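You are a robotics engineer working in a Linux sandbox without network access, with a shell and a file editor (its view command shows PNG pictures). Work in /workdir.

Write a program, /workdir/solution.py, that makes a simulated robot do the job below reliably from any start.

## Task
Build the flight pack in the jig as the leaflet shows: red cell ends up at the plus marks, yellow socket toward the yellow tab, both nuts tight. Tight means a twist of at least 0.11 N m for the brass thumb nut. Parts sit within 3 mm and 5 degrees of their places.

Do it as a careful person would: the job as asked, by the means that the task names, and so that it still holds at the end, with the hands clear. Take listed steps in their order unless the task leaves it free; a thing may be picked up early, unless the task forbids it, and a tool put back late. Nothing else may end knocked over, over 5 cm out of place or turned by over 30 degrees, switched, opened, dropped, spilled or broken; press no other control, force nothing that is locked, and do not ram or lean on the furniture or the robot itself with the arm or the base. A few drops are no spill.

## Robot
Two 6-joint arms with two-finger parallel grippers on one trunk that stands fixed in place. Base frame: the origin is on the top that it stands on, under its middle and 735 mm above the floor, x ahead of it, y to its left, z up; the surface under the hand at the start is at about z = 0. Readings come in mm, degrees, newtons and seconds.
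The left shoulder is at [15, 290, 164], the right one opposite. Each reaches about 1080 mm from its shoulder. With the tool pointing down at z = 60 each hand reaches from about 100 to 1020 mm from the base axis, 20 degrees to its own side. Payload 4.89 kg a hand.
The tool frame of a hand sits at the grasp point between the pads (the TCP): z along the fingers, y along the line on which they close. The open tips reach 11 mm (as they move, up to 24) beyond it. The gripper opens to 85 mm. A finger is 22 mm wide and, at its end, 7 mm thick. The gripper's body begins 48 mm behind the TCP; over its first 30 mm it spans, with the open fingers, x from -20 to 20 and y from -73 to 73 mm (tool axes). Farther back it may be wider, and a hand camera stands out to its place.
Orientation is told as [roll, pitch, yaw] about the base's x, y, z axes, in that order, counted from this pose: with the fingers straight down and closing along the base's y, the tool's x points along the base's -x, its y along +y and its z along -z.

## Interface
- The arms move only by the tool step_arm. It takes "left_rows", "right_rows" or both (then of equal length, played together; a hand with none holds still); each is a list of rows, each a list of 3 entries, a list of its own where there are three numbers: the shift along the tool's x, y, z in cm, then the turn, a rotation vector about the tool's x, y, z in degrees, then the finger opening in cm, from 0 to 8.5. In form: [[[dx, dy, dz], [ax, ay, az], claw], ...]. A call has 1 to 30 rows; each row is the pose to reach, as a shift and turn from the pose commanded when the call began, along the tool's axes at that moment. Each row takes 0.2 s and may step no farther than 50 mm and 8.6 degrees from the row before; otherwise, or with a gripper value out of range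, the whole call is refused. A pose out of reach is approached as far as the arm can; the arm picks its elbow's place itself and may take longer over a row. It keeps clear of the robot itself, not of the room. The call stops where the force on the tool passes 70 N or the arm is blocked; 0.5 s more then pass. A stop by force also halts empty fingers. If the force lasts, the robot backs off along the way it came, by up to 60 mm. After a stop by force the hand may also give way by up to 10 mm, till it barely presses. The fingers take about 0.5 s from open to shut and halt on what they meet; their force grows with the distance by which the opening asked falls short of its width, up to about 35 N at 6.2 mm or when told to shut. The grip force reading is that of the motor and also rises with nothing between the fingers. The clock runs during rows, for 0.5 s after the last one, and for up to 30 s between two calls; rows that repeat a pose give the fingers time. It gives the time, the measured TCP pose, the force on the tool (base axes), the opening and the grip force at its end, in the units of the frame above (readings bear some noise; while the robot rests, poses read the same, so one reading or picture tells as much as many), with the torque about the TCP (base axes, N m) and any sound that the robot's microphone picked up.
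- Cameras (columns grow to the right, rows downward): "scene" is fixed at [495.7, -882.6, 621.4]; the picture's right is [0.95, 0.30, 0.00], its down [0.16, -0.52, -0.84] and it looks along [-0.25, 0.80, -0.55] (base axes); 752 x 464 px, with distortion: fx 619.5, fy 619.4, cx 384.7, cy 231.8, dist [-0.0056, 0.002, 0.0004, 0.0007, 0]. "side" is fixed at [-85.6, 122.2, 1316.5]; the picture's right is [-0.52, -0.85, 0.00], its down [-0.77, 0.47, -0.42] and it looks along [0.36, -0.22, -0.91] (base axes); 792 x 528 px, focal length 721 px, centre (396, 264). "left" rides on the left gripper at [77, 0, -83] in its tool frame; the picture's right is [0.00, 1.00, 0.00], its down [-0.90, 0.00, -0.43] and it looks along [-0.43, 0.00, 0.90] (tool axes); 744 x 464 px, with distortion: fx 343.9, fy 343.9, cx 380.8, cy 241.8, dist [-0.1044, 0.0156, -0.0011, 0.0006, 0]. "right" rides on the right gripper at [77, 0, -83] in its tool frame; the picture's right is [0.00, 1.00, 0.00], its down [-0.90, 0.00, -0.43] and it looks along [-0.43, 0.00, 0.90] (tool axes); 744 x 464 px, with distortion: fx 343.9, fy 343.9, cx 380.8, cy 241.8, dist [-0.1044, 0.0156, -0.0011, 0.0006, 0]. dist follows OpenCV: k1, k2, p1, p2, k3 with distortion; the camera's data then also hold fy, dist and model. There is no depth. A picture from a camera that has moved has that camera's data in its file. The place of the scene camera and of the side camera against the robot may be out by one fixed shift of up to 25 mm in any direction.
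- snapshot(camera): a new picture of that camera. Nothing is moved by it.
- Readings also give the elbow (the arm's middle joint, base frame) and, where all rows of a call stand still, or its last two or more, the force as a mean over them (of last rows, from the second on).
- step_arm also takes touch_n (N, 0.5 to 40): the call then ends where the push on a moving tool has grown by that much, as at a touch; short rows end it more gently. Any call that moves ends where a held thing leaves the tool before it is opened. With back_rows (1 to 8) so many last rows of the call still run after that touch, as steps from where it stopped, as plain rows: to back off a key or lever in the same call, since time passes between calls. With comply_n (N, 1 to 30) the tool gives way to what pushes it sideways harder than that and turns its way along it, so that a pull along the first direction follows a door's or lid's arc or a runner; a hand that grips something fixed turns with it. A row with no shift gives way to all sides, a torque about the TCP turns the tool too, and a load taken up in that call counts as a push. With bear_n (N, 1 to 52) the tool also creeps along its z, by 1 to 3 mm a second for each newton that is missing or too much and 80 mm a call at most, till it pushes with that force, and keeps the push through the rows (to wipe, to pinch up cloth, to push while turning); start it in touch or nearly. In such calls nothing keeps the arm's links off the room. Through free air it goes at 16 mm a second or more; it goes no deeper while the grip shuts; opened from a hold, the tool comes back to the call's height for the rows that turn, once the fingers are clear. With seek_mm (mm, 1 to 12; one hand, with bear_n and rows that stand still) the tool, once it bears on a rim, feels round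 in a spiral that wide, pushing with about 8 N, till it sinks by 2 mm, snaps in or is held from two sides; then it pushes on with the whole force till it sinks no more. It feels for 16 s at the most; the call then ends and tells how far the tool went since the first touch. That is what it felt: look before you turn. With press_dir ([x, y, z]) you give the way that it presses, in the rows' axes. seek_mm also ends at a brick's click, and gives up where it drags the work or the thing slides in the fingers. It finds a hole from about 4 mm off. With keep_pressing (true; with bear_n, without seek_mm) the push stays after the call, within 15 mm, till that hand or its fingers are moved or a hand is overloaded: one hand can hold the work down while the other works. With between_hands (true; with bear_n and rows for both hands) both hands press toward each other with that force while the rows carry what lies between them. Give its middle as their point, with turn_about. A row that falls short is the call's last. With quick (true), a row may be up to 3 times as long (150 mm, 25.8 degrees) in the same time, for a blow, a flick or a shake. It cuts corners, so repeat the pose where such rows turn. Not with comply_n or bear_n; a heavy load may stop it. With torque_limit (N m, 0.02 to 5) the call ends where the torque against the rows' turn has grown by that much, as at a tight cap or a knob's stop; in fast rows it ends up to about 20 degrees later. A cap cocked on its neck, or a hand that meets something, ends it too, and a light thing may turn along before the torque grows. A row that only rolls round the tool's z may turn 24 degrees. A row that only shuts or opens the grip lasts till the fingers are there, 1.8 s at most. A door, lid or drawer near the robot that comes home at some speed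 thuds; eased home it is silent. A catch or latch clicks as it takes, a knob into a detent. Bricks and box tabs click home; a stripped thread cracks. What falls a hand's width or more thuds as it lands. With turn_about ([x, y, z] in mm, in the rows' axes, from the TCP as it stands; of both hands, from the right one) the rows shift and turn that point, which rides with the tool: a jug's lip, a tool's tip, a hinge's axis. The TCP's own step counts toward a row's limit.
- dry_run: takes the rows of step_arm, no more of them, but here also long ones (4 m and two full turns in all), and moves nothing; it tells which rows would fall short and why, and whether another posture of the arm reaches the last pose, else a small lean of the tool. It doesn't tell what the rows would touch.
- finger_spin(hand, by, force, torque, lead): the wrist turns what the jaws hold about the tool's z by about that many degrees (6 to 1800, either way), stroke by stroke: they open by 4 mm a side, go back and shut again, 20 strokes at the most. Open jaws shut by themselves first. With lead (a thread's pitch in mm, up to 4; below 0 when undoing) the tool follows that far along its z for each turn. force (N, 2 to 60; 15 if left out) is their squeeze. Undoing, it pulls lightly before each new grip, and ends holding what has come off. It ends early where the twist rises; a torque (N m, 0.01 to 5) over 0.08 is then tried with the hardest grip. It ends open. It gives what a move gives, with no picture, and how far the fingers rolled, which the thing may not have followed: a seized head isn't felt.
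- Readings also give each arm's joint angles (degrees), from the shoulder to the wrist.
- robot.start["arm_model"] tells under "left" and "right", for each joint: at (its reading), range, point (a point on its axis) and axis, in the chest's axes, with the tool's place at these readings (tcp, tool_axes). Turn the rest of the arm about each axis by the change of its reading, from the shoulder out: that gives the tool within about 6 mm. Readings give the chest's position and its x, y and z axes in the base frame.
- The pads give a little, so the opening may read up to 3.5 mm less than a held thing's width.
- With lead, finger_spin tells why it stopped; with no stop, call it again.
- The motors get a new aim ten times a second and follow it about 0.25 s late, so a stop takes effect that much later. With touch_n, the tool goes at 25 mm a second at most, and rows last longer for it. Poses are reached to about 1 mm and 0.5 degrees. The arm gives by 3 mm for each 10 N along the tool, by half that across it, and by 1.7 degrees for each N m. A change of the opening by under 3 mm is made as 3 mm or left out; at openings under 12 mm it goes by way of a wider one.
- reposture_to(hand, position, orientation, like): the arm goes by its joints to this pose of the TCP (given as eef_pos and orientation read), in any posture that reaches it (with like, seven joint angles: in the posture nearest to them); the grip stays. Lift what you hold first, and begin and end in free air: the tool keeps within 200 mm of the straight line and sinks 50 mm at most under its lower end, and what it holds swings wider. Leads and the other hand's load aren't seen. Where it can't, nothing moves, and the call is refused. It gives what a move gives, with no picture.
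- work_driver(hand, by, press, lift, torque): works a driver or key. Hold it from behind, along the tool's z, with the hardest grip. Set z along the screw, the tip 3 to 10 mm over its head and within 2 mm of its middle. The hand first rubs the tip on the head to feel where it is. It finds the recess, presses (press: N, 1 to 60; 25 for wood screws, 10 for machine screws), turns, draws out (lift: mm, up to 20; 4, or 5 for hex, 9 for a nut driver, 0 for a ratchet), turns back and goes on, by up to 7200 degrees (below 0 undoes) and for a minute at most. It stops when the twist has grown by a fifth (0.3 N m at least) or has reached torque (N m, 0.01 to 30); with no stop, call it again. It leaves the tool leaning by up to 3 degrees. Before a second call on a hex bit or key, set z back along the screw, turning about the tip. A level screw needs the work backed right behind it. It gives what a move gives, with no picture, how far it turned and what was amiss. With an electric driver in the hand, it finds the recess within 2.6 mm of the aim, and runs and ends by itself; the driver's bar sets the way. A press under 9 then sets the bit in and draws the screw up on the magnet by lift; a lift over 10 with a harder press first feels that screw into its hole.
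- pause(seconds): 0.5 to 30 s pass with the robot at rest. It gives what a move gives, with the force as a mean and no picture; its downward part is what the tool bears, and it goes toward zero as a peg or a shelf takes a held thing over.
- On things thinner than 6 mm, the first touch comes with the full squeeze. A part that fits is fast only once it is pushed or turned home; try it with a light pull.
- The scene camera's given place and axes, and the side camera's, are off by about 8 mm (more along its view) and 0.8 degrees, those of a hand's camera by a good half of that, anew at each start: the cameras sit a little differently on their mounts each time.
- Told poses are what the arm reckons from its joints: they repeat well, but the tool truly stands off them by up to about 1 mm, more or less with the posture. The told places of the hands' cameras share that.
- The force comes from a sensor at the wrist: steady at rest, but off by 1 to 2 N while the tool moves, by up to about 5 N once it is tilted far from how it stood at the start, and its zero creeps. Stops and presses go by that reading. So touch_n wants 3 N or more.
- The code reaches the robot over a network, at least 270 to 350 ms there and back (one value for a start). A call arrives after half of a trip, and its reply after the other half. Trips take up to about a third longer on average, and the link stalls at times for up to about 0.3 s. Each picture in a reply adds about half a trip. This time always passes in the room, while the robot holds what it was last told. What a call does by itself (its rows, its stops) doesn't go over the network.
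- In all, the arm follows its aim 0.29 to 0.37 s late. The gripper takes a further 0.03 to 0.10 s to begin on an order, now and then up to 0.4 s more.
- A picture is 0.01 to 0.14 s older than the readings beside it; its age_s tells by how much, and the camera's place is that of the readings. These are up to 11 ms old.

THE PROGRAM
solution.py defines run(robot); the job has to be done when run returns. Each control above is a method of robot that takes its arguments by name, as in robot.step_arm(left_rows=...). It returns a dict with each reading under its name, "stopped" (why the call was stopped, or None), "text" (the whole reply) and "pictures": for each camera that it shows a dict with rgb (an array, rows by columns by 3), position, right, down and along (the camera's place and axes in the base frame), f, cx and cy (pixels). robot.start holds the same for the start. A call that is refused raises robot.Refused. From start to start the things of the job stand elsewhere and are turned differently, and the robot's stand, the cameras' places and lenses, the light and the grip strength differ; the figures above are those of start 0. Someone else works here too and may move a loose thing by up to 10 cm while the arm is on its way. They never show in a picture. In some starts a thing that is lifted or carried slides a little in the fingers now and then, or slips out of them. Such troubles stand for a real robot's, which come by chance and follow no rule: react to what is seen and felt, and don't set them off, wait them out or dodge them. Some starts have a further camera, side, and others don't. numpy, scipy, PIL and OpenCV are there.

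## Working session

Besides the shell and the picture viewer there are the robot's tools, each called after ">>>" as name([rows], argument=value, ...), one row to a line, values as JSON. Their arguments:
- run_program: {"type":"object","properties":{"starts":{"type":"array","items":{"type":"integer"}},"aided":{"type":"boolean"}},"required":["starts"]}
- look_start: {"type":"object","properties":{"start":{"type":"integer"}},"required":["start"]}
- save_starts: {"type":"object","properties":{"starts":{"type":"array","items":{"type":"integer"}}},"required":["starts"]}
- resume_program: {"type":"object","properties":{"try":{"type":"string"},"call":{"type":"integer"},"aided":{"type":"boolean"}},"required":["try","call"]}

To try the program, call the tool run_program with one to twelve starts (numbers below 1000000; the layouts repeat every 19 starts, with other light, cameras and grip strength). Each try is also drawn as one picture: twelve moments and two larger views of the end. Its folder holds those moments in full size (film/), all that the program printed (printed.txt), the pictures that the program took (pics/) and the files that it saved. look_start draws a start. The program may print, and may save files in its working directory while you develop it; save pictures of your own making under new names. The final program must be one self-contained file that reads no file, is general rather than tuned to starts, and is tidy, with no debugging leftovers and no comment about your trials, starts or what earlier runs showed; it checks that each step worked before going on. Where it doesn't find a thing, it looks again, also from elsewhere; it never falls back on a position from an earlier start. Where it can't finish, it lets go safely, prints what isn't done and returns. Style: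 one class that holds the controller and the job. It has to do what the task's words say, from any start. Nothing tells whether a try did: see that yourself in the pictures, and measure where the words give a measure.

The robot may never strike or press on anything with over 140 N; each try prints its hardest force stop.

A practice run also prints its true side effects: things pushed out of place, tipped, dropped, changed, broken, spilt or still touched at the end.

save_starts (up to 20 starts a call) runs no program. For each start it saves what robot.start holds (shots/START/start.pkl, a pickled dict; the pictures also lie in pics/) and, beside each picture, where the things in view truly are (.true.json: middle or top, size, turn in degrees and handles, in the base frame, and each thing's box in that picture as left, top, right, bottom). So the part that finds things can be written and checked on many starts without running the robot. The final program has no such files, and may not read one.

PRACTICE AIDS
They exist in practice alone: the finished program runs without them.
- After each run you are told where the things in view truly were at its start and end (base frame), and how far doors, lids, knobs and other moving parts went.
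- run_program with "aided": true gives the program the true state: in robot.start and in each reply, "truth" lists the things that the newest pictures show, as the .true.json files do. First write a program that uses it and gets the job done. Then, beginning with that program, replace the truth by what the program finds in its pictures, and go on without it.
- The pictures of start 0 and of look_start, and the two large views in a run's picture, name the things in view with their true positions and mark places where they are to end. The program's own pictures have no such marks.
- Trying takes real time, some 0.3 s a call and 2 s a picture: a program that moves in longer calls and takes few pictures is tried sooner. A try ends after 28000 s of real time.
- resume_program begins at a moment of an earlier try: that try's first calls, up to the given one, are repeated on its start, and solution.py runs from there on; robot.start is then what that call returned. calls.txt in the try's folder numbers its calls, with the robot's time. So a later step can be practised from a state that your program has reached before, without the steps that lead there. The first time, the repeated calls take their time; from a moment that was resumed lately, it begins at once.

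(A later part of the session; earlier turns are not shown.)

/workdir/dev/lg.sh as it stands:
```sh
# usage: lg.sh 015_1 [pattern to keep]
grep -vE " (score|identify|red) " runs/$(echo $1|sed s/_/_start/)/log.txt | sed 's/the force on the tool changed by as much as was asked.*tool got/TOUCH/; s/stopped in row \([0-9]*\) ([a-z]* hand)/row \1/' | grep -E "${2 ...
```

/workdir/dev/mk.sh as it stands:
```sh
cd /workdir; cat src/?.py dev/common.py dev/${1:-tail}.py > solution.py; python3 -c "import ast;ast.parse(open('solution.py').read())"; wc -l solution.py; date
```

>>> run_program(starts=[11,13,14,17,18], aided=true)

```text
start 11: the program ran to its end; ended at 1171 s after 407 calls; force stops 0; side effects: none; picture: runs/021_start11/film.png
truly, at the start (base frame, mm): black cell carrier middle [158.0, -301.0, 49.0], turned 157.0 degrees; green contact board middle [494.0, -152.0, 8.0], turned -46.0 degrees; orange pack cover middle [478.0, -306.0, 38.0], turned -91.0 degrees; green lithium cell middle [344.0, 279.0, 10.0], turned -2.0 degrees; green lithium cell middle [325.0, 166.0, 40.0], turned -45.0 degrees; green lithium cell middle [487.0, 176.0, 35.0], turned 63.0 degrees; green lithium cell middle [321.0, 114.0, 40.0], turned 55.0 degrees; green lithium cell middle [380.0, 276.0, 10.0], turned -1.0 degrees; green lithium cell middle [381.0, 109.0, 40.0], turned 155.0 degrees; brass thumb nut middle [316.0, -76.0, 9.0], turned -80.0 degrees; brass thumb nut middle [247.0, -15.0, 9.0], turned -167.0 degrees; blue cell stand middle [355.0, 164.0, 12.0], turned -95.0 degrees; leaflet middle [701.0, -30.0, 133.0], turned -94.0 degrees
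truly, at the end (base frame, mm): black cell carrier middle [380.0, -56.0, 61.0], turned -91.0 degrees; green contact board middle [380.0, -50.0, 95.0], turned -90.0 degrees; orange pack cover middle [380.0, -50.0, 61.0], turned -90.0 degrees; green lithium cell middle [368.0, -73.0, 52.0], turned 158.0 degrees; green lithium cell middle [392.0, -27.0, 52.0], turned -68.0 degrees; green lithium cell middle [392.0, -50.0, 52.0], turned 27.0 degrees; green lithium cell middle [369.0, -50.0, 52.0], turned 50.0 degrees; green lithium cell middle [369.0, -27.0, 52.0], turned 168.0 degrees; green lithium cell middle [391.0, -74.0, 52.0], turned 111.0 degrees; brass thumb nut middle [380.0, -94.0, 108.0], turned -81.0 degrees; brass thumb nut middle [380.0, -7.0, 108.0], turned 165.0 degrees
The pack is built and both nuts are tight.

start 13: the program ran to its end; ended at 986 s after 341 calls; force stops 0; side effects: none; picture: runs/021_start13/film.png
truly, at the start (base frame, mm): black cell carrier middle [428.0, -64.0, 49.0], turned -113.0 degrees; green contact board middle [304.0, -280.0, 8.0], turned 67.0 degrees; orange pack cover middle [452.0, -232.0, 38.0], turned 173.0 degrees; green lithium cell middle [224.0, 181.0, 35.0], turned -84.0 degrees; green lithium cell middle [296.0, 231.0, 40.0], turned -42.0 degrees; green lithium cell middle [457.0, 134.0, 35.0], turned -117.0 degrees; green lithium cell middle [294.0, 179.0, 40.0], turned 58.0 degrees; green lithium cell middle [242.0, 231.0, 35.0], turned 30.0 degrees; green lithium cell middle [354.0, 177.0, 40.0], turned 158.0 degrees; brass thumb nut middle [165.0, 81.0, 9.0], turned -146.0 degrees; brass thumb nut middle [213.0, -103.0, 9.0], turned 111.0 degrees; leaflet middle [609.0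, 119.0, 133.0], turned -91.0 degrees; blue cell stand middle [326.0, 230.0, 12.0], turned -92.0 degrees
truly, at the end (base frame, mm): black cell carrier middle [330.0, -5.0, 61.0], turned -91.0 degrees; green contact board middle [330.0, 0.0, 95.0], turned -90.0 degrees; orange pack cover middle [330.0, 0.0, 61.0], turned -91.0 degrees; green lithium cell middle [318.0, 24.0, 52.0], turned -126.0 degrees; green lithium cell middle [342.0, 23.0, 52.0], turned -79.0 degrees; green lithium cell middle [318.0, -23.0, 52.0], turned 154.0 degrees; green lithium cell middle [319.0, 0.0, 52.0], turned 40.0 degrees; green lithium cell middle [342.0, 0.0, 52.0], turned -5.0 degrees; green lithium cell middle [342.0, -23.0, 52.0], turned 94.0 degrees; brass thumb nut middle [330.0, 44.0, 108.0], turned -155.0 degrees; brass thumb nut middle [330.0, -43.0, 108.0], turned 91.0 degrees
The pack is built and both nuts are tight.

start 14: the program ran to its end; ended at 1063 s after 365 calls; force stops 0; side effects: none; picture: runs/021_start14/film.png
truly, at the start (base frame, mm): black cell carrier middle [334.0, -136.0, 49.0], turned 102.0 degrees; green contact board middle [477.0, 47.0, 8.0], turned 114.0 degrees; orange pack cover middle [526.0, -237.0, 38.0], turned -137.0 degrees; green lithium cell middle [233.0, 174.0, 35.0], turned -164.0 degrees; green lithium cell middle [355.0, 266.0, 40.0], turned -33.0 degrees; green lithium cell middle [541.0, 217.0, 35.0], turned 82.0 degrees; green lithium cell middle [362.0, 214.0, 40.0], turned 67.0 degrees; green lithium cell middle [486.0, 397.0, 35.0], turned -166.0 degrees; green lithium cell middle [422.0, 222.0, 40.0], turned 167.0 degrees; brass thumb nut middle [242.0, -13.0, 9.0], turned 70.0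 degrees; brass thumb nut middle [276.0, 70.0, 9.0], turned 86.0 degrees; leaflet middle [700.0, 85.0, 133.0], turned -87.0 degrees; blue cell stand middle [385.0, 270.0, 12.0], turned -83.0 degrees
truly, at the end (base frame, mm): black cell carrier middle [380.0, 44.0, 61.0], turned -91.0 degrees; green contact board middle [380.0, 50.0, 95.0], turned -90.0 degrees; orange pack cover middle [380.0, 50.0, 61.0], turned -91.0 degrees; green lithium cell middle [391.0, 50.0, 52.0], turned 173.0 degrees; green lithium cell middle [392.0, 73.0, 52.0], turned -64.0 degrees; green lithium cell middle [368.0, 27.0, 52.0], turned -11.0 degrees; green lithium cell middle [369.0, 50.0, 52.0], turned 33.0 degrees; green lithium cell middle [368.0, 73.0, 52.0], turned 95.0 degrees; green lithium cell middle [392.0, 27.0, 52.0], turned 105.0 degrees; brass thumb nut middle [380.0, 6.0, 108.0], turned 46.0 degrees; brass thumb nut middle [380.0, 93.0, 108.0], turned 67.0 degrees
While fitting the nut: the nut is not where it was seen.
The pack is built and both nuts are tight.

start 17: the program ran to its end; ended at 1245 s after 465 calls; force stops 0; side effects: none; picture: runs/021_start17/film.png
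truly, at the start (base frame, mm): black cell carrier middle [256.0, -215.0, 49.0], turned -25.0 degrees; green contact board middle [472.0, -341.0, 8.0], turned 122.0 degrees; orange pack cover middle [486.0, -173.0, 38.0], turned -81.0 degrees; green lithium cell middle [173.0, 208.0, 11.0], turned 34.0 degrees; green lithium cell middle [240.0, 105.0, 40.0], turned -19.0 degrees; green lithium cell middle [296.0, 126.0, 40.0], turned 31.0 degrees; green lithium cell middle [258.0, 56.0, 40.0], turned 81.0 degrees; green lithium cell middle [412.0, 37.0, 35.0], turned 109.0 degrees; green lithium cell middle [314.0, 77.0, 40.0], turned -179.0 degrees; brass thumb nut middle [189.0, -100.0, 9.0], turned 111.0 degrees; brass thumb nut middle [359.0, -207.0, 9.0], turned 171.0 degrees; leaflet middle [659.0, -18.0, 133.0], turned -84.0 degrees; blue cell stand middle [268.0, 115.0, 12.0], turned -69.0 degrees
truly, at the end (base frame, mm): black cell carrier middle [380.0, -106.0, 61.0], turned -91.0 degrees; green contact board middle [380.0, -100.0, 95.0], turned -90.0 degrees; orange pack cover middle [380.0, -100.0, 61.0], turned -90.0 degrees; green lithium cell middle [369.0, -123.0, 52.0], turned -107.0 degrees; green lithium cell middle [392.0, -77.0, 52.0], turned -26.0 degrees; green lithium cell middle [391.0, -100.0, 52.0], turned 11.0 degrees; green lithium cell middle [369.0, -100.0, 52.0], turned 63.0 degrees; green lithium cell middle [368.0, -77.0, 52.0], turned 72.0 degrees; green lithium cell middle [391.0, -123.0, 52.0], turned 168.0 degrees; brass thumb nut middle [380.0, -57.0, 108.0], turned 54.0 degrees; brass thumb nut middle [380.0, -144.0, 108.0], turned 141.0 degrees
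While fitting the nut: the nut is not where it was seen.
The pack is built and both nuts are tight.

start 18: the program ran to its end; ended at 1004 s after 334 calls; force stops 0; side effects: none; picture: runs/021_start18/film.png
truly, at the start (base frame, mm): black cell carrier middle [525.0, -285.0, 49.0], turned 3.0 degrees; green contact board middle [264.0, -109.0, 8.0], turned 128.0 degrees; orange pack cover middle [499.0, 16.0, 38.0], turned -3.0 degrees; green lithium cell middle [261.0, 289.0, 35.0], turned -106.0 degrees; green lithium cell middle [333.0, 245.0, 40.0], turned -44.0 degrees; green lithium cell middle [534.0, 247.0, 35.0], turned 121.0 degrees; green lithium cell middle [329.0, 193.0, 40.0], turned 56.0 degrees; green lithium cell middle [364.0, 364.0, 35.0], turned 130.0 degrees; green lithium cell middle [389.0, 188.0, 40.0], turned 156.0 degrees; brass thumb nut middle [187.0, 138.0, 9.0], turned -94.0 degrees; brass thumb nut middle [291.0, -12.0, 9.0], turned 2.0 degrees; leaflet middle [715.0, 49.0, 133.0], turned -90.0 degrees
truly, at the end (base frame, mm): black cell carrier middle [380.0, 45.0, 61.0], turned -91.0 degrees; green contact board middle [380.0, 50.0, 95.0], turned -90.0 degrees; orange pack cover middle [380.0, 50.0, 61.0], turned -90.0 degrees; green lithium cell middle [368.0, 74.0, 52.0], turned -179.0 degrees; green lithium cell middle [392.0, 73.0, 52.0], turned -64.0 degrees; green lithium cell middle [368.0, 27.0, 52.0], turned 18.0 degrees; green lithium cell middle [369.0, 50.0, 52.0], turned 33.0 degrees; green lithium cell middle [391.0, 50.0, 52.0], turned 69.0 degrees; green lithium cell middle [391.0, 27.0, 52.0], turned 93.0 degrees; brass thumb nut middle [380.0, 94.0, 108.0], turned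 -96.0 degrees; brass thumb nut middle [380.0, 7.0, 108.0], turned -18.0 degrees
The pack is built and both nuts are tight.
```

```bash
cd /workdir; for r in 021_11 021_17; do sh dev/lg.sh $r "plan|aside|MISHAP|cal |discovered|closed|reply" 220 | head -40; echo; done; sh dev/mk.sh chaos
```

```text
35 64s cal right [ -0.34  -1.58   1.92   0.08  -0.21  -0.17 380.13 -49.84 -90.01] 9 0.57
52 101s cal left [ -2.35   2.81  -4.01  -0.02  -0.05   0.01 379.87 -50.54 -90.06] 9 0.57
52 101s discovered 0 carrier(163,-303,158) cover(477,-305,-91) board(495,-152,-46) minus(380,311,-91,z10,tilt90) plus(344,245,88,z10,tilt90) plus(487,176,-144) minus(381,110,-179) minus(326,166,-67) minus(321,114,-8) nut
65 133s plan carrier left [ 162.6  -302.95    0.  ] tilt 32 lean 32 at [-45.84   0.    36.97] open 65.0 cost 62.49 11
72 157s closed 49.1 28.6 [0.1, 0.1, 0.0]
88 191s plan plus left [487.17 175.93  -0.  ] tilt 0 lean 0 at [ 0.   0.  79.9] open 37.0 cost 20.82 1
96 209s closed 21.1 28.8 [0.1, 0.3, 0.7]
111 234s plan plus left [379.57 241.18  10.5 ] tilt 0 lean 90 at [-25.9   0.   14. ] open 29.0 cost 192.24 1
118 259s closed 19.2 28.8 [0.5, -0.1, 0.6]
120 260s aside [515.  260.   10.5] 90.0 tool tilt 0.2
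123 275s reply left row 29: TOUCH [501.5 260.3  36.5] 19.2
128 280s plan plus left [515.  260.   10.5] tilt 30 lean 60 at [-18.1    0.    66.45] open 37.0 cost 93.9 1
135 301s closed 20.9 28.7 [0.3, 0.0, 1.3]
137 302s aside [480. 260.   0.] 0.0 tool tilt 60.0
140 319s reply left row 29: TOUCH [471.8 275.8  67.1] 20.9
145 324s plan plus left [480. 260.   0.] tilt 0 lean 0 at [ 0.   0.  79.9] open 37.0 cost 30.68 1
152 343s closed 21.1 28.4 [0.2, 0.1, 0.0]
167 369s plan plus left [343.59 244.65  10.5 ] tilt 30 lean 60 at [-18.1    0.    66.45] open 37.0 cost 94.8 1
175 399s closed 20.9 28.6 [0.3, -1.8, 0.4]
177 400s aside [220. 200.   0.] 0.0 tool tilt 60.2
180 417s reply left row 29: TOUCH [203.  194.3  67. ] 20.9
185 422s plan plus left [220. 200.  -0.] tilt 0 lean 0 at [ 0.   0.  79.9] open 37.0 cost 24.65 1
192 440s closed 21.1 28.8 [-0.2, 0.0, 1.3]
207 466s plan minus left [326.04 165.77   5.  ] tilt 0 lean 0 at [ 0.   0.  83.9] open 37.0 cost 27.14 1
214 489s closed 21.1 29.0 [0.1, 0.4, 1.2]
229 513s plan minus left [320.94 114.4    5.  ] tilt 0 lean 0 at [ 0.   0.  83.9] open 37.0 cost 27.52 1
236 531s closed 21.1 28.9 [-0.2, -0.1, 0.9]
256 565s plan minus left [380.97 109.52   5.  ] tilt 0 lean 0 at [ 0.   0.  83.9] open 37.0 cost 28.68 1
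263 580s closed 21.1 28.7 [-0.3, 0.1, 1.1]
284 622s plan board right [ 494.61 -151.8     0.  ] tilt 0 lean 0 at [14.    0.   29.08] open 29.4 cost 23.72 1
292 646s closed 14.0 28.8 [0.1, 0.0, 0.8]
307 665s plan cover right [ 477.36 -305.36   -0.  ] tilt 0 lean 0 at [ 0.  0. 65.] open 71.0 cost 21.66 1
314 681s closed 55.2 28.9 [0.5, -0.4, 0.7]
329 706s plan nut right [247.62 -15.5   -0.  ] tilt 0 lean 0 at [ 0.    0.   33.51] open 33.0 cost 19.85 1
337 728s closed 17.6 28.6 [-0.1, -0.6, 0.9]
360 911s plan nut right [316.21 -76.11   0.  ] tilt 0 lean 0 at [ 0.    0.   39.01] open 33.0 cost 34.35 1
367 944s closed 18.1 29.1 [-0.1, -0.3, 0.7]
369 945s aside [240. -80.   0.] 0.0 tool tilt 0.1
372 958s reply right row 29: TOUCH [240.1 -79.6  38.7] 18.1
377 963s plan nut right [240. -80.   0.] tilt 0 lean 0 at [ 0.    0.   33.51] open 33.0 cost 18.46 1

35 64s cal right [   2.03    5.86    3.26   -0.15   -0.23    0.32  379.53 -100.04  -89.96] 9 0.61
52 100s cal left [  -0.71   -3.28    5.17   -0.     -0.14    0.73  380.08 -100.02  -89.98] 8 0.6
52 100s discovered 0 carrier(250,-213,-25) cover(486,-173,-81) board(473,-341,122) plus(193,178,124,z10,tilt90) plus(411,37,-129) plus(296,126,-146) minus(258,56,1) minus(314,77,-128) minus(240,104,50) nut(189,-100,-20) 
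55 136s plan carrier right [ 250.47 -213.13    0.  ] tilt 0 lean 0 at [ 0.   0.  34.3] open 65.0 cost 22.27 1
62 154s closed 49.3 31.3 [0.0, -0.8, 0.8]
78 191s plan plus left [295.53 125.85   5.  ] tilt 0 lean 0 at [ 0.   0.  79.9] open 37.0 cost 20.03 1
85 206s closed 20.7 31.1 [-0.2, -0.3, 0.1]
100 231s plan plus left [411.35  37.36  -0.  ] tilt 0 lean 0 at [ 0.   0.  79.9] open 37.0 cost 31.77 1
107 247s closed 20.7 30.8 [-0.1, -0.5, 0.2]
135 282s plan plus left [192.73 178.46  10.5 ] tilt 0 lean 90 at [-15.9   0.   14. ] open 37.0 cost 158.27 13
142 305s closed 20.7 30.4 [-0.2, 0.3, -0.2]
144 306s aside [335.  280.   10.5] 90.0 tool tilt 0.22
147 319s reply left row 29: TOUCH [321.7 280.3  26.2] 20.7
165 332s plan plus left [335.  280.   10.5] tilt 0 lean 90 at [-15.9   0.   56. ] open 37.0 cost 157.92 13
172 355s closed 20.7 31.0 [0.2, -0.4, 0.4]
174 356s aside [375.  280.   10.5] 90.0 tool tilt 0.2
177 368s reply left row 29: TOUCH [320.  280.9  26.5] 20.7
187 380s plan plus right [375.  280.   10.5] tilt 30 lean 60 at [-18.1    0.    24.45] open 37.0 cost 99.14 4
195 407s closed 21.3 30.7 [2.9, -0.9, 2.0]
198 408s aside [300. 280.   0.] 0.0 tool tilt 60.0
201 424s reply right row 29: TOUCH [317.1 274.2  23.8] 21.3
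208 440s plan plus left [300. 280.  -0.] tilt 0 lean 0 at [ 0.   0.  79.9] open 37.0 cost 25.07 1
215 455s closed 21.3 31.1 [-0.6, 0.4, -0.1]
230 482s plan minus left [239.98 104.39   5.  ] tilt 0 lean 0 at [ 0.   0.  83.9] open 37.0 cost 27.35 1
237 501s closed 21.3 30.7 [-0.5, 0.1, 0.3]
253 536s plan minus right [258.15  55.79   5.  ] tilt 0 lean 0 at [ 0.   0.  83.9] open 37.0 cost 27.45 1
260 552s closed 20.7 30.7 [-0.4, -0.1, 1.5]
275 575s plan minus right [313.98  77.2    5.  ] tilt 0 lean 0 at [ 0.   0.  83.9] open 37.0 cost 28.13 1
282 590s closed 21.3 30.2 [-0.3, 0.5, 1.4]
297 614s plan board right [ 472.52 -341.21    0.  ] tilt 0 lean 0 at [14.    0.   29.08] open 29.4 cost 21.38 1
304 634s closed 14.0 30.4 [-0.1, -0.4, 0.8]
319 656s plan cover right [ 485.95 -172.53   -0.  ] tilt 0 lean 0 at [ 0.  0. 65.] open 71.0 cost 21.86 1
326 671s closed 54.9 30.1 [-0.2, -0.1, 0.7]
341 694s plan nut right [ 189.18 -100.22   -0.  ] tilt 0 lean 0 at [ 0.    0.   33.51] open 33.0 cost 18.46 1
346 708s MISHAP RuntimeError: the nut is not where it was seen ['persist', 'assemble', 'fetch', 'pick', 'sight']
382 780s discovered 1 nut(207,-39,-95) nut(359,-206,159)
384 780s plan nut right [206.97 -39.46   0.  ] tilt 0 lean 0 at [ 0.    0.   33.51] open 33.0 cost 19.05 1
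391 806s closed 17.9 31.0 [-0.4, -0.4, 0.1]
417 994s plan nut right [ 358.79 -206.21   -0.  ] tilt 0 lean 0 at [ 0.    0.   39.01] open 33.0 cost 33.99 1
424 1019s closed 17.9 31.2 [-0.1, -0.6, 1.1]

1517 solution.py
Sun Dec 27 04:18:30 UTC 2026
```

>>> run_program(starts=[0,2,3,4], aided=true)

```text
start 0: the program ran to its end; ended at 1414 s after 468 calls; force stops 0; side effects: none; picture: runs/022_start0/film.png
truly, at the start (base frame, mm): black cell carrier middle [288.0, -265.0, 49.0], turned 127.0 degrees; green contact board middle [149.0, -167.0, 8.0], turned 29.0 degrees; orange pack cover middle [431.0, -348.0, 38.0], turned -137.0 degrees; green lithium cell middle [151.0, 109.0, 35.0], turned 49.0 degrees; green lithium cell middle [290.0, 135.0, 40.0], turned -40.0 degrees; green lithium cell middle [344.0, 160.0, 40.0], turned 89.0 degrees; green lithium cell middle [290.0, 83.0, 40.0], turned 60.0 degrees; green lithium cell middle [419.0, 198.0, 35.0], turned -68.0 degrees; green lithium cell middle [350.0, 83.0, 40.0], turned 160.0 degrees; brass thumb nut middle [91.0, -58.0, 9.0], turned -19.0 degrees; brass thumb nut middle [204.0, -83.0, 9.0], turned 125.0 degrees; leaflet middle [623.0, -3.0, 133.0], turned -82.0 degrees; blue cell stand middle [320.0, 135.0, 12.0], turned -90.0 degrees
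truly, at the end (base frame, mm): black cell carrier middle [314.0, -303.0, 21.0], turned 177.0 degrees; green contact board middle [149.0, -167.0, 8.0], turned 29.0 degrees; orange pack cover middle [431.0, -348.0, 38.0], turned -137.0 degrees; green lithium cell middle [151.0, 109.0, 35.0], turned 49.0 degrees; green lithium cell middle [290.0, 135.0, 40.0], turned -40.0 degrees; green lithium cell middle [344.0, 160.0, 40.0], turned 89.0 degrees; green lithium cell middle [290.0, 83.0, 40.0], turned 60.0 degrees; green lithium cell middle [419.0, 198.0, 35.0], turned -68.0 degrees; green lithium cell middle [350.0, 83.0, 40.0], turned 160.0 degrees; brass thumb nut middle [91.0, -58.0, 9.0], turned -19.0 degrees; brass thumb nut middle [204.0, -83.0, 9.0], turned 125.0 degrees
While fitting the carrier: the carrier has slipped out of the fingers.
While fitting the carrier: the carrier has slipped out of the fingers.
While fitting the carrier: no carrier is in sight.
While fitting the carrier: no carrier is in sight.
While fitting the carrier: no carrier is in sight.
While fitting the carrier: no carrier is in sight.
While fitting the carrier: no carrier is in sight.
Stopped because the carrier could not be fitted. Not fitted: carrier, red-up cell, red-up cell, red-up cell, red-down cell, red-down cell, red-down cell, board, cover, nut, nut.

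start 2: the program ran to its end; ended at 4553 s after 989 calls; force stops 0; side effects: none; picture: runs/022_start2/film.png
truly, at the start (base frame, mm): black cell carrier middle [253.0, -118.0, 49.0], turned 7.0 degrees; green contact board middle [227.0, -223.0, 8.0], turned 70.0 degrees; orange pack cover middle [548.0, -292.0, 38.0], turned 173.0 degrees; green lithium cell middle [221.0, 408.0, 35.0], turned 132.0 degrees; green lithium cell middle [217.0, 292.0, 40.0], turned -50.0 degrees; green lithium cell middle [276.0, 281.0, 40.0], turned 0.0 degrees; green lithium cell middle [207.0, 241.0, 40.0], turned 50.0 degrees; green lithium cell middle [473.0, 413.0, 35.0], turned -58.0 degrees; green lithium cell middle [267.0, 230.0, 40.0], turned 150.0 degrees; brass thumb nut middle [276.0, 36.0, 9.0], turned 171.0 degrees; brass thumb nut middle [320.0, -49.0, 9.0], turned 70.0 degrees; leaflet middle [609.0, 157.0, 133.0], turned -87.0 degrees
truly, at the end (base frame, mm): black cell carrier middle [380.0, 44.0, 61.0], turned -90.0 degrees; green contact board middle [380.0, 50.0, 95.0], turned -90.0 degrees; orange pack cover middle [380.0, 50.0, 61.0], turned -90.0 degrees; green lithium cell middle [369.0, 26.0, 52.0], turned -167.0 degrees; green lithium cell middle [392.0, 26.0, 52.0], turned 5.0 degrees; green lithium cell middle [392.0, 49.0, 52.0], turned -40.0 degrees; green lithium cell middle [368.0, 49.0, 52.0], turned -35.0 degrees; green lithium cell middle [369.0, 72.0, 52.0], turned -153.0 degrees; green lithium cell middle [392.0, 73.0, 52.0], turned 139.0 degrees; brass thumb nut middle [380.0, 93.0, 108.0], turned 149.0 degrees; brass thumb nut middle [380.0, 6.0, 108.0], turned 112.0 degrees
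While fitting the carrier: the carrier has slipped out of the fingers.
While fitting the red-up cell: the red-up cell has slipped out of the fingers.
While fitting the red-down cell: the red-down cell has slipped out of the fingers.
While fitting the red-down cell: the red-down cell has slipped out of the fingers.
While fitting the board: the board has slipped out of the fingers.
While fitting the cover: the cover has slipped out of the fingers.
While fitting the nut: the nut has slipped out of the fingers.
While fitting the nut: the nut has slipped out of the fingers.
While fitting the nut: the nut has slipped out of the fingers.
While fitting the nut: the nut does not sit in the fingers as it did.
While fitting the nut: the nut does not get tight.
While fitting the nut: the nut does not get tight.
While fitting the nut: the nut does not get tight.
While fitting the nut: the nut does not get tight.
Stopped because the nut could not be fitted. Not fitted: nut.

start 3: the program ran to its end; ended at 1495 s after 514 calls; force stops 0; side effects: none; picture: runs/022_start3/film.png
truly, at the start (base frame, mm): black cell carrier middle [227.0, -222.0, 49.0], turned -61.0 degrees; green contact board middle [426.0, -455.0, 8.0], turned -142.0 degrees; orange pack cover middle [358.0, -276.0, 38.0], turned 22.0 degrees; green lithium cell middle [174.0, 155.0, 35.0], turned 172.0 degrees; green lithium cell middle [304.0, 101.0, 40.0], turned -62.0 degrees; green lithium cell middle [360.0, 79.0, 40.0], turned -12.0 degrees; green lithium cell middle [285.0, 53.0, 40.0], turned 38.0 degrees; green lithium cell middle [544.0, 119.0, 35.0], turned 135.0 degrees; green lithium cell middle [340.0, 31.0, 40.0], turned 138.0 degrees; brass thumb nut middle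 [214.0, -25.0, 9.0], turned 3.0 degrees; brass thumb nut middle [164.0, 15.0, 9.0], turned -101.0 degrees; leaflet middle [628.0, -153.0, 133.0], turned -92.0 degrees; blue cell stand middle [332.0, 90.0, 12.0], turned -112.0 degrees
truly, at the end (base frame, mm): black cell carrier middle [135.0, -227.0, 21.0], turned -64.0 degrees; green contact board middle [426.0, -455.0, 8.0], turned -142.0 degrees; orange pack cover middle [358.0, -276.0, 38.0], turned 22.0 degrees; green lithium cell middle [174.0, 155.0, 35.0], turned 172.0 degrees; green lithium cell middle [304.0, 101.0, 40.0], turned -62.0 degrees; green lithium cell middle [360.0, 79.0, 40.0], turned -12.0 degrees; green lithium cell middle [285.0, 53.0, 40.0], turned 38.0 degrees; green lithium cell middle [544.0, 119.0, 35.0], turned 135.0 degrees; green lithium cell middle [340.0, 31.0, 40.0], turned 138.0 degrees; brass thumb nut middle [214.0, -25.0, 9.0], turned 3.0 degrees; brass thumb nut middle [164.0, 15.0, 9.0], turned -101.0 degrees
While fitting the carrier: the carrier has slipped out of the fingers.
While fitting the carrier: no carrier is in sight.
While fitting the carrier: no carrier is in sight.
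While fitting the carrier: no carrier is in sight.
While fitting the carrier: no carrier is in sight.
While fitting the carrier: no carrier is in sight.
While fitting the carrier: no carrier is in sight.
Stopped because the carrier could not be fitted. Not fitted: carrier, red-up cell, red-up cell, red-up cell, red-down cell, red-down cell, red-down cell, board, cover, nut, nut.

start 4: the program ran to its end; ended at 2250 s after 1000 calls; force stops 0; side effects: none; picture: runs/022_start4/film.png
truly, at the start (base frame, mm): black cell carrier middle [108.0, -136.0, 49.0], turned -88.0 degrees; green contact board middle [292.0, -225.0, 8.0], turned 132.0 degrees; orange pack cover middle [469.0, -186.0, 38.0], turned 135.0 degrees; green lithium cell middle [426.0, 334.0, 35.0], turned 106.0 degrees; green lithium cell middle [270.0, 183.0, 40.0], turned -25.0 degrees; green lithium cell middle [524.0, 139.0, 35.0], turned -49.0 degrees; green lithium cell middle [284.0, 133.0, 40.0], turned 75.0 degrees; green lithium cell middle [403.0, 239.0, 35.0], turned -155.0 degrees; green lithium cell middle [342.0, 148.0, 40.0], turned 175.0 degrees; brass thumb nut middle [215.0, 38.0, 9.0], turned 98.0 degrees; brass thumb nut middle [247.0, -107.0, 9.0], turned -56.0 degrees; leaflet middle [675.0, -12.0, 133.0], turned -88.0 degrees; blue cell stand middle [299.0, 191.0, 12.0], turned -75.0 degrees
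truly, at the end (base frame, mm): black cell carrier middle [380.0, -56.0, 61.0], turned -90.0 degrees; green contact board middle [381.0, -281.0, 8.0], turned -180.0 degrees; orange pack cover middle [380.0, -280.0, 41.0], turned 180.0 degrees; green lithium cell middle [391.0, -51.0, 52.0], turned 58.0 degrees; green lithium cell middle [392.0, -74.0, 52.0], turned -51.0 degrees; green lithium cell middle [368.0, -74.0, 52.0], turned -130.0 degrees; green lithium cell middle [391.0, -27.0, 52.0], turned 57.0 degrees; green lithium cell middle [368.0, -27.0, 52.0], turned 140.0 degrees; green lithium cell middle [368.0, -51.0, 52.0], turned 166.0 degrees; brass thumb nut middle [215.0, 38.0, 9.0], turned 98.0 degrees; brass thumb nut middle [247.0, -107.0, 9.0], turned -56.0 degrees
While fitting the carrier: the carrier has slipped out of the fingers.
While fitting the red-down cell: the red-down cell has slipped out of the fingers.
While fitting the board: the board has slipped out of the fingers.
While fitting the cover: the cover has slipped out of the fingers.
While fitting the cover: the cover does not go in.
While fitting the cover: the cover does not go in.
While fitting the cover: the cover does not go in.
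While fitting the cover: no cover is in sight.
While fitting the cover: the cover does not go in.
While fitting the cover: the cover does not go in.
Stopped because the cover could not be fitted. Not fitted: cover, nut, nut.
```

```bash
cd /workdir; for r in 022_0 022_3; do sh dev/lg.sh $r "plan|aside|MISHAP|DROP|discovered|reply" 200 | head -16; echo; done;  sh dev/lg.sh 022_2 "plan|aside|MISHAP|DROP|discovered|spin|twist" 230
```

```text
52 104s discovered 0 carrier(292,-270,127) cover(431,-348,-138) board(148,-168,29) plus(151,110,25) plus(345,160,-130) plus(419,199,-122) minus(350,83,122) minus(291,83,-3) minus(290,135,-8) nut(205,-
55 141s plan carrier right [ 292.08 -269.88    0.  ] tilt 0 lean 0 at [ 0.   0.  34.3] open 65.0 cost 21.1 1
64 164s reply right row 7: the held thing left the tool; the commanded pose is now the measured one [ 291.3 -269.3  160.3] 0.0
64 164s MISHAP RuntimeError: the carrier has slipped out of the fingers ['persist', 'assemble', 'insert', 'insert', 'travel', 'rise', 'shift', 'glide', 'play', 'play']
89 210s discovered 1 carrier(286,-266,118) cover(431,-348,-137) board(149,-167,29) plus(152,109,-52) plus(345,160,-112) plus(419,199,-130) minus(291,135,148) minus(291,84,10) minus(350,84,149) nut(92,
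91 210s plan carrier right [ 285.98 -265.76   -0.  ] tilt 0 lean 0 at [ 0.   0.  34.3] open 65.0 cost 21.24 1
101 262s DROP carrier [ 320.5 -197.6  160.6]
102 264s MISHAP RuntimeError: the carrier has slipped out of the fingers ['persist', 'assemble', 'insert', 'insert', 'travel', 'glide', 'play', 'play']
127 315s discovered 2 cover(431,-348,-138) board(149,-167,29) plus(152,109,-29) plus(419,199,-153) minus(290,84,13) minus(350,83,133) plus(345,160,-142) minus(290,135,17) nut(205,-83,25) nut(92,-58,8)
145 380s discovered 3 cover(431,-347,-138) board(149,-167,29) plus(151,109,34) plus(419,199,-150) plus(345,160,-127) minus(290,84,16) minus(290,135,22) minus(350,83,146) nut(205,-83,26) nut(92,-58,16)
163 444s discovered 4 cover(431,-347,-138) board(149,-167,29) plus(151,109,17) plus(419,199,-147) plus(345,160,-138) minus(290,84,18) minus(290,135,27) minus(350,83,138) nut(205,-83,-24) nut(92,-58,-5
165 444s plan carrier right [330.32 -99.7   12.  ] tilt 0 lean 0 at [ 0.   0.  34.3] open 65.0 cost 23.36 1
167 480s MISHAP RuntimeError: no carrier is in sight ['persist', 'assemble', 'fetch']
202 549s discovered 5 cover(430,-347,-137) board(148,-167,29) plus(151,109,-29) minus(290,84,9) plus(419,199,-176) plus(345,160,-147) minus(290,135,163) minus(350,84,178) nut(205,-83,-77) nut(92,-58,5
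220 613s discovered 6 cover(430,-347,-137) board(149,-167,29) plus(151,109,-70) plus(345,160,-155) plus(419,199,-162) minus(290,135,-17) minus(290,84,2) minus(350,84,156) nut(205,-83,-50) nut(91,-58,-
238 677s discovered 7 cover(430,-347,-137) board(149,-167,29) plus(152,109,-69) plus(419,199,-154) plus(345,160,-142) minus(290,135,6) minus(290,84,21) minus(350,84,166) nut(205,-83,-48) nut(92,-58,-8

52 99s discovered 0 carrier(224,-217,-61) cover(358,-275,22) board(425,-454,-143) plus(544,119,-109) plus(360,79,177) minus(285,53,24) plus(174,154,-45) minus(305,101,-32) minus(341,30,158) nut(215,-2
55 136s plan carrier right [ 223.96 -217.45    0.  ] tilt 0 lean 0 at [ 0.   0.  34.3] open 65.0 cost 21.57 1
65 159s DROP carrier [ 283.  -162.1  160.5]
66 160s MISHAP RuntimeError: the carrier has slipped out of the fingers ['persist', 'assemble', 'insert', 'insert', 'travel', 'glide', 'play', 'play']
98 221s discovered 1 cover(358,-276,21) board(425,-454,-142) plus(545,119,-161) plus(174,154,24) plus(360,78,101) minus(340,30,146) minus(305,100,-22) minus(285,53,1) nut(215,-26,-88) nut(165,15,-51)
116 283s discovered 2 cover(358,-276,21) board(425,-454,-142) plus(545,119,-164) plus(174,154,-33) plus(360,78,142) minus(305,101,-13) minus(285,53,8) minus(341,30,133) nut(215,-25,-103) nut(165,15,-1
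134 344s discovered 3 cover(358,-276,22) board(425,-454,-142) plus(544,119,-172) plus(174,154,-32) plus(360,78,142) minus(285,53,11) minus(341,30,145) minus(305,101,-12) nut(215,-26,-93) nut(165,15,16
136 344s plan carrier right [ 330.31 -100.06   12.  ] tilt 0 lean 0 at [ 0.   0.  34.3] open 65.0 cost 23.36 1
138 380s MISHAP RuntimeError: no carrier is in sight ['persist', 'assemble', 'fetch']
173 444s discovered 4 cover(358,-275,21) board(425,-454,-142) plus(174,154,-109) minus(285,53,21) minus(305,101,7) plus(544,119,-167) plus(360,78,4) minus(340,30,116) nut(165,15,-177) nut(215,-26,-38)
191 506s discovered 5 cover(358,-275,21) board(425,-454,-142) plus(174,154,-51) plus(544,119,169) minus(305,101,1) minus(285,53,29) plus(360,78,37) minus(341,30,129) nut(215,-26,-19) nut(165,15,-15)
209 567s discovered 6 cover(358,-275,21) board(425,-454,-142) plus(544,119,180) plus(174,154,-11) minus(285,53,33) minus(305,101,-2) plus(360,78,67) minus(340,30,132) nut(215,-26,-27) nut(165,15,3)
211 567s plan carrier right [ 330.31 -100.06   12.  ] tilt 0 lean 0 at [ 0.   0.  34.3] open 65.0 cost 23.36 1
213 603s MISHAP RuntimeError: no carrier is in sight ['persist', 'assemble', 'fetch']
248 667s discovered 7 cover(358,-275,21) board(425,-454,-142) plus(544,119,-169) minus(286,53,81) plus(361,78,177) minus(341,30,148) plus(174,154,-24) minus(305,101,2) nut(215,-25,-38) nut(165,16,-93)
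266 728s discovered 8 cover(358,-275,21) board(425,-454,-142) plus(544,119,-148) plus(174,154,9) minus(285,53,-8) plus(360,78,155) minus(341,30,152) minus(305,101,-41) nut(215,-26,-34) nut(165,15,-22)

51 99s discovered 0 carrier(247,-119,7) cover(548,-292,173) board(227,-224,71) plus(221,408,-119) plus(473,412,-106) minus(208,240,18) minus(217,291,22) minus(266,229,132) plus(276,281,-150) nut(275,36,-62) nut(319,-49,-174)
54 135s plan carrier right [ 247.37 -118.73    0.  ] tilt 0 lean 0 at [ 0.   0.  34.3] open 65.0 cost 24.15 1
63 157s DROP carrier [ 247.2 -118.3  159.8]
64 159s MISHAP RuntimeError: the carrier has slipped out of the fingers ['persist', 'assemble', 'insert', 'insert', 'travel', 'rise', 'shift', 'glide', 'play', 'play']
89 205s discovered 1 carrier(247,-118,7) cover(548,-292,173) board(227,-223,70) plus(473,412,-108) minus(208,240,15) plus(276,280,-165) minus(266,229,155) minus(217,291,6) nut(275,35,-12) nut(319,-50,180)
107 271s discovered 2 carrier(247,-118,7) cover(548,-292,173) board(227,-223,70) plus(220,407,-140) plus(473,412,-145) plus(276,280,-169) minus(207,240,26) minus(266,229,165) minus(217,291,9) nut(275,35,81) nut(319,-50,156)
109 271s plan carrier right [ 246.88 -118.21    0.  ] tilt 0 lean 0 at [ 0.   0.  34.3] open 65.0 cost 24.15 1
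132 355s plan plus left [275.78 280.25   5.  ] tilt 0 lean 0 at [ 0.   0.  79.9] open 37.0 cost 17.75 1
154 395s plan plus left [473.02 411.96   0.  ] tilt 0 lean 0 at [ 0.   0.  79.9] open 37.0 cost 29.67 1
177 445s plan plus right [220.38 407.18  -0.  ] tilt 0 lean 0 at [ 0.   0.  79.9] open 37.0 cost 29.45 1
187 471s DROP plus [220.6 408.5 205.5]
188 472s MISHAP RuntimeError: the red-up cell has slipped out of the fingers ['persist', 'assemble', 'insert', 'insert', 'travel', 'rise', 'shift', 'glide', 'play', 'play']
208 515s discovered 3 cover(548,-292,173) board(227,-223,71) minus(259,490,-115,z10,tilt90) minus(208,240,98) minus(217,291,101) minus(266,229,176) nut(275,35,-7) nut(319,-49,145)
211 549s plan plus left [229.36 426.66  10.5 ] tilt 30 lean 60 at [-18.1    0.    52.45] open 37.0 cost 93.69 1
220 569s aside [380. 280.   0.] 0.0 tool tilt 60.1
229 594s plan plus left [380. 280.  -0.] tilt 0 lean 0 at [ 0.   0.  79.9] open 37.0 cost 24.72 1
251 640s plan minus left [266.   229.22   5.  ] tilt 0 lean 0 at [ 0.   0.  83.9] open 37.0 cost 25.4 1
273 684s plan minus left [217.01 290.68   5.  ] tilt 12 lean 12 at [-0.96 -3.59 85.66] open 37.0 cost 26.37 1
283 709s DROP minus [312.  224.9 213.8]
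284 711s MISHAP RuntimeError: the red-down cell has slipped out of the fingers ['persist', 'assemble', 'insert', 'insert', 'travel', 'glide', 'play', 'play']
304 742s discovered 4 cover(548,-292,173) board(227,-223,70) plus(296,168,54,z11,tilt90) minus(208,239,26) nut(275,35,20) nut(319,-50,99)
307 777s plan minus left [208.1  239.17   5.  ] tilt 12 lean 12 at [ 2.63 -2.63 85.66] open 37.0 cost 26.5 1
329 817s plan minus left [337.13 224.86  10.5 ] tilt 30 lean 60 at [-18.1    0.    24.45] open 37.0 cost 95.88 1
339 849s aside [360. 220.   0.] 0.0 tool tilt 60.0
347 869s plan minus left [360. 220.  -0.] tilt 0 lean 0 at [ 0.   0.  83.9] open 37.0 cost 27.17 1
359 900s DROP minus [391.   25.8 153.2]
360 902s MISHAP RuntimeError: the red-down cell has slipped out of the fingers ['persist', 'assemble', 'insert', 'insert', 'feel', 'play', 'play']
393 959s discovered 5 cover(548,-292,173) board(227,-223,71) nut(275,35,24) nut(319,-50,53)
411 1025s discovered 6 cover(548,-292,173) board(227,-223,70) nut(275,35,-47) nut(319,-50,44)
429 1092s discovered 7 cover(548,-292,173) board(227,-223,70) nut(275,35,40) nut(319,-50,47)
432 1127s plan minus left [390.94  25.81  28.  ] tilt 0 lean 0 at [ 0.   0.  83.9] open 37.0 cost 36.46 1
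440 1144s plan board right [ 227.08 -222.91    0.  ] tilt 0 lean 0 at [14.    0.   29.08] open 29.4 cost 22.14 1
450 1170s DROP board [ 321.9 -106.8  155.1]
451 1172s MISHAP RuntimeError: the board has slipped out of the fingers ['persist', 'assemble', 'insert', 'insert', 'travel', 'glide', 'play', 'play']
486 1239s discovered 8 cover(548,-292,173) board(299,-122,3) nut(276,35,-6) nut(320,-49,-151)
488 1239s plan board right [ 299.44 -122.25    0.  ] tilt 0 lean 0 at [14.    0.   29.08] open 29.4 cost 23.01 1
510 1305s plan cover right [ 548.42 -292.08   -0.  ] tilt 0 lean 0 at [ 0.  0. 65.] open 71.0 cost 21.64 1
522 1334s DROP cover [380.8  49.  185.1]
523 1336s MISHAP RuntimeError: the cover has slipped out of the fingers ['persist', 'assemble', 'insert', 'insert', 'feel', 'play', 'play']
542 1374s discovered 9 nut(275,35,-37) nut(320,-50,-139)
560 1440s discovered 10 cover(380,49,90,z24) nut(275,35,-28) nut(319,-50,-110)
563 1475s plan cover left [380.33  49.37  23.  ] tilt 0 lean 0 at [ 0.  0. 65.] open 71.0 cost 21.66 1
570 1486s plan nut left [275.22  35.4    0.  ] tilt 0 lean 0 at [ 0.    0.   33.51] open 33.0 cost 19.01 1
579 1509s DROP nut [274.2  36.2 159.5]
580 1511s MISHAP RuntimeError: the nut has slipped out of the fingers ['persist', 'assemble', 'insert', 'insert', 'travel', 'rise', 'shift', 'glide', 'play', 'play']
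613 1570s discovered 11 nut(276,35,-45) nut(319,-50,108)
616 1596s plan nut left [276.16  34.67  -0.  ] tilt 0 lean 0 at [ 0.    0.   33.51] open 33.0 cost 19.03 1
634 1691s spin 900.0 None [379.4  92.6 136.5] [1.3, -1.7, 1.3]
635 1752s spin 900.0 None [379.5  92.5 133.4] [0.6, -2.1, 0.7]
636 1789s spin 387.0 the twist at the wrist rose to the torque asked for [379.   92.6 132.1] [0.7, -1.7, 0.3]
640 1795s twist 0.18 1 16.8 20.0
647 1807s plan nut right [318.67 -49.75   0.  ] tilt 0 lean 0 at [ 0.    0.   33.51] open 33.0 cost 20.41 1
657 1832s DROP nut [370.5  -3.2 159.1]
658 1834s MISHAP RuntimeError: the nut has slipped out of the fingers ['persist', 'assemble', 'insert', 'insert', 'travel', 'glide', 'play', 'play']
693 1902s discovered 12 nut(381,-85,67,z8,tilt90)
696 1923s plan nut left [381.47 -85.47   8.5 ] tilt 45 lean 135 at [-18.39   0.    -9.39] open 33.0 cost 104.48 1
706 1947s aside [ 380. -120.   18.] 180.0 tool tilt 45.0
710 1961s MISHAP RuntimeError: the nut has slipped out of the fingers ['persist', 'assemble', 'fetch', 'clear', 'set_aside', 'feel', 'play', 'play']
745 2026s discovered 13 nut(379,-121,174)
747 2026s plan nut right [ 378.9  -120.82    0.  ] tilt 0 lean 0 at [ 0.    0.   33.51] open 33.0 cost 19.83 1
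764 2063s MISHAP RuntimeError: the nut does not sit in the fingers as it did ['persist', 'assemble', 'insert', 'insert', 'see_load']
765 2063s aside [ 380. -120.    0.] 0.0 tool tilt 0.19
806 2149s discovered 14 nut(381,-119,-5)
808 2149s plan nut right [ 380.87 -119.27    0.  ] tilt 0 lean 0 at [ 0.    0.   33.51] open 33.0 cost 19.84 1
826 2249s spin 900.0 None [381.3   6.8 131.8] [-1.4, -0.3, 1.4]
827 2310s spin 900.0 None [380.2   6.2 131.6] [-2.0, -0.6, 1.0]
828 2371s spin 900.0 None [379.7   5.3 131.5] [-1.7, -1.0, 1.2]
830 2434s spin 900.0 None [380.3   6.  133.2] [-2.1, -0.5, 0.8]
831 2495s spin 900.0 None [379.5   6.  133.5] [-1.5, -0.9, 0.7]
832 2555s spin 900.0 None [379.3   6.6 134.9] [-1.2, -1.1, 1.7]
833 2616s spin 900.0 None [379.1   6.  136.1] [-1.6, -0.9, 0.8]
834 2678s spin 900.0 None [379.1   5.9 137.9] [-1.5, -0.4, 0.3]
834 2678s MISHAP RuntimeError: the nut does not get tight ['persist', 'assemble', 'tighten']
870 2750s discovered 15 nut(380,6,19,z99)
873 2784s plan nut left [380.63   6.13 102.5 ] tilt 0 lean 0 at [ 0.    0.   33.51] open 33.0 cost 20.7 1
877 2856s spin 900.0 None [380.    6.1 135.5] [0.6, -1.2, -0.3]
878 2918s spin 900.0 None [379.4   6.2 136.1] [1.5, -1.2, 0.4]
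879 2979s spin 900.0 None [379.3   5.8 136.1] [1.2, -1.1, -0.1]
880 3041s spin 900.0 None [378.8   5.7 137.5] [0.6, -1.6, -0.4]
881 3103s spin 860.0 None [378.6   6.4 138.1] [1.0, -1.3, -0.2]
882 3168s spin 900.0 None [378.2   6.5 137.7] [2.0, -1.3, -0.7]
883 3234s spin 900.0 None [378.3   6.5 138.3] [0.9, -0.9, -0.6]
884 3300s spin 900.0 None [378.2   6.7 138.6] [0.5, -1.8, -1.1]
884 3300s MISHAP RuntimeError: the nut does not get tight ['persist', 'assemble', 'tighten']
922 3380s discovered 16 nut(380,6,-72,z99)
925 3404s plan nut left [380.63   6.13 102.5 ] tilt 0 lean 0 at [ 0.    0.   33.51] open 33.0 cost 20.7 1
929 3476s spin 900.0 None [378.6   6.9 135.9] [2.0, -1.0, -1.6]
930 3539s spin 900.0 None [378.3   6.9 136.1] [1.1, -1.5, -0.1]
931 3601s spin 900.0 None [378.2   6.  135.2] [0.8, -1.9, -1.4]
932 3662s spin 900.0 None [378.2   5.5 135. ] [1.3, -0.2, -0.4]
933 3723s spin 900.0 None [378.1   5.3 135.5] [1.8, -1.1, -1.0]
934 3784s spin 900.0 None [378.3   5.3 135.3] [1.7, -0.7, -0.6]
935 3845s spin 900.0 None [377.7   6.1 135.9] [1.8, -1.4, -1.0]
936 3907s spin 900.0 None [377.6   4.9 136.9] [1.4, -0.4, 0.1]
936 3907s MISHAP RuntimeError: the nut does not get tight ['persist', 'assemble', 'tighten']
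973 3983s discovered 17 nut(380,6,-13,z99)
976 4019s plan nut left [380.63   6.13 102.5 ] tilt 0 lean 0 at [ 0.    0.   33.51] open 33.0 cost 20.7 1
980 4091s spin 900.0 None [380.1   6.2 136.4] [1.4, -1.1, -1.1]
981 4152s spin 900.0 None [379.1   7.  136.4] [1.7, -0.9, -0.9]
982 4213s spin 900.0 None [379.    6.6 136.8] [1.8, -0.6, -0.9]
983 4275s spin 900.0 None [378.6   7.1 138.2] [1.5, -1.6, -0.6]
984 4341s spin 900.0 None [378.9   5.9 137.9] [1.6, -0.6, -0.9]
985 4408s spin 900.0 None [378.2   6.2 138. ] [2.0, -1.2, -1.0]
986 4479s spin 900.0 None [378.2   5.9 138. ] [1.2, -0.9, -1.2]
987 4546s spin 900.0 None [377.8   5.6 138.3] [1.8, -0.8, -1.2]
987 4546s MISHAP RuntimeError: the nut does not get tight ['persist', 'assemble', 'tighten']
```

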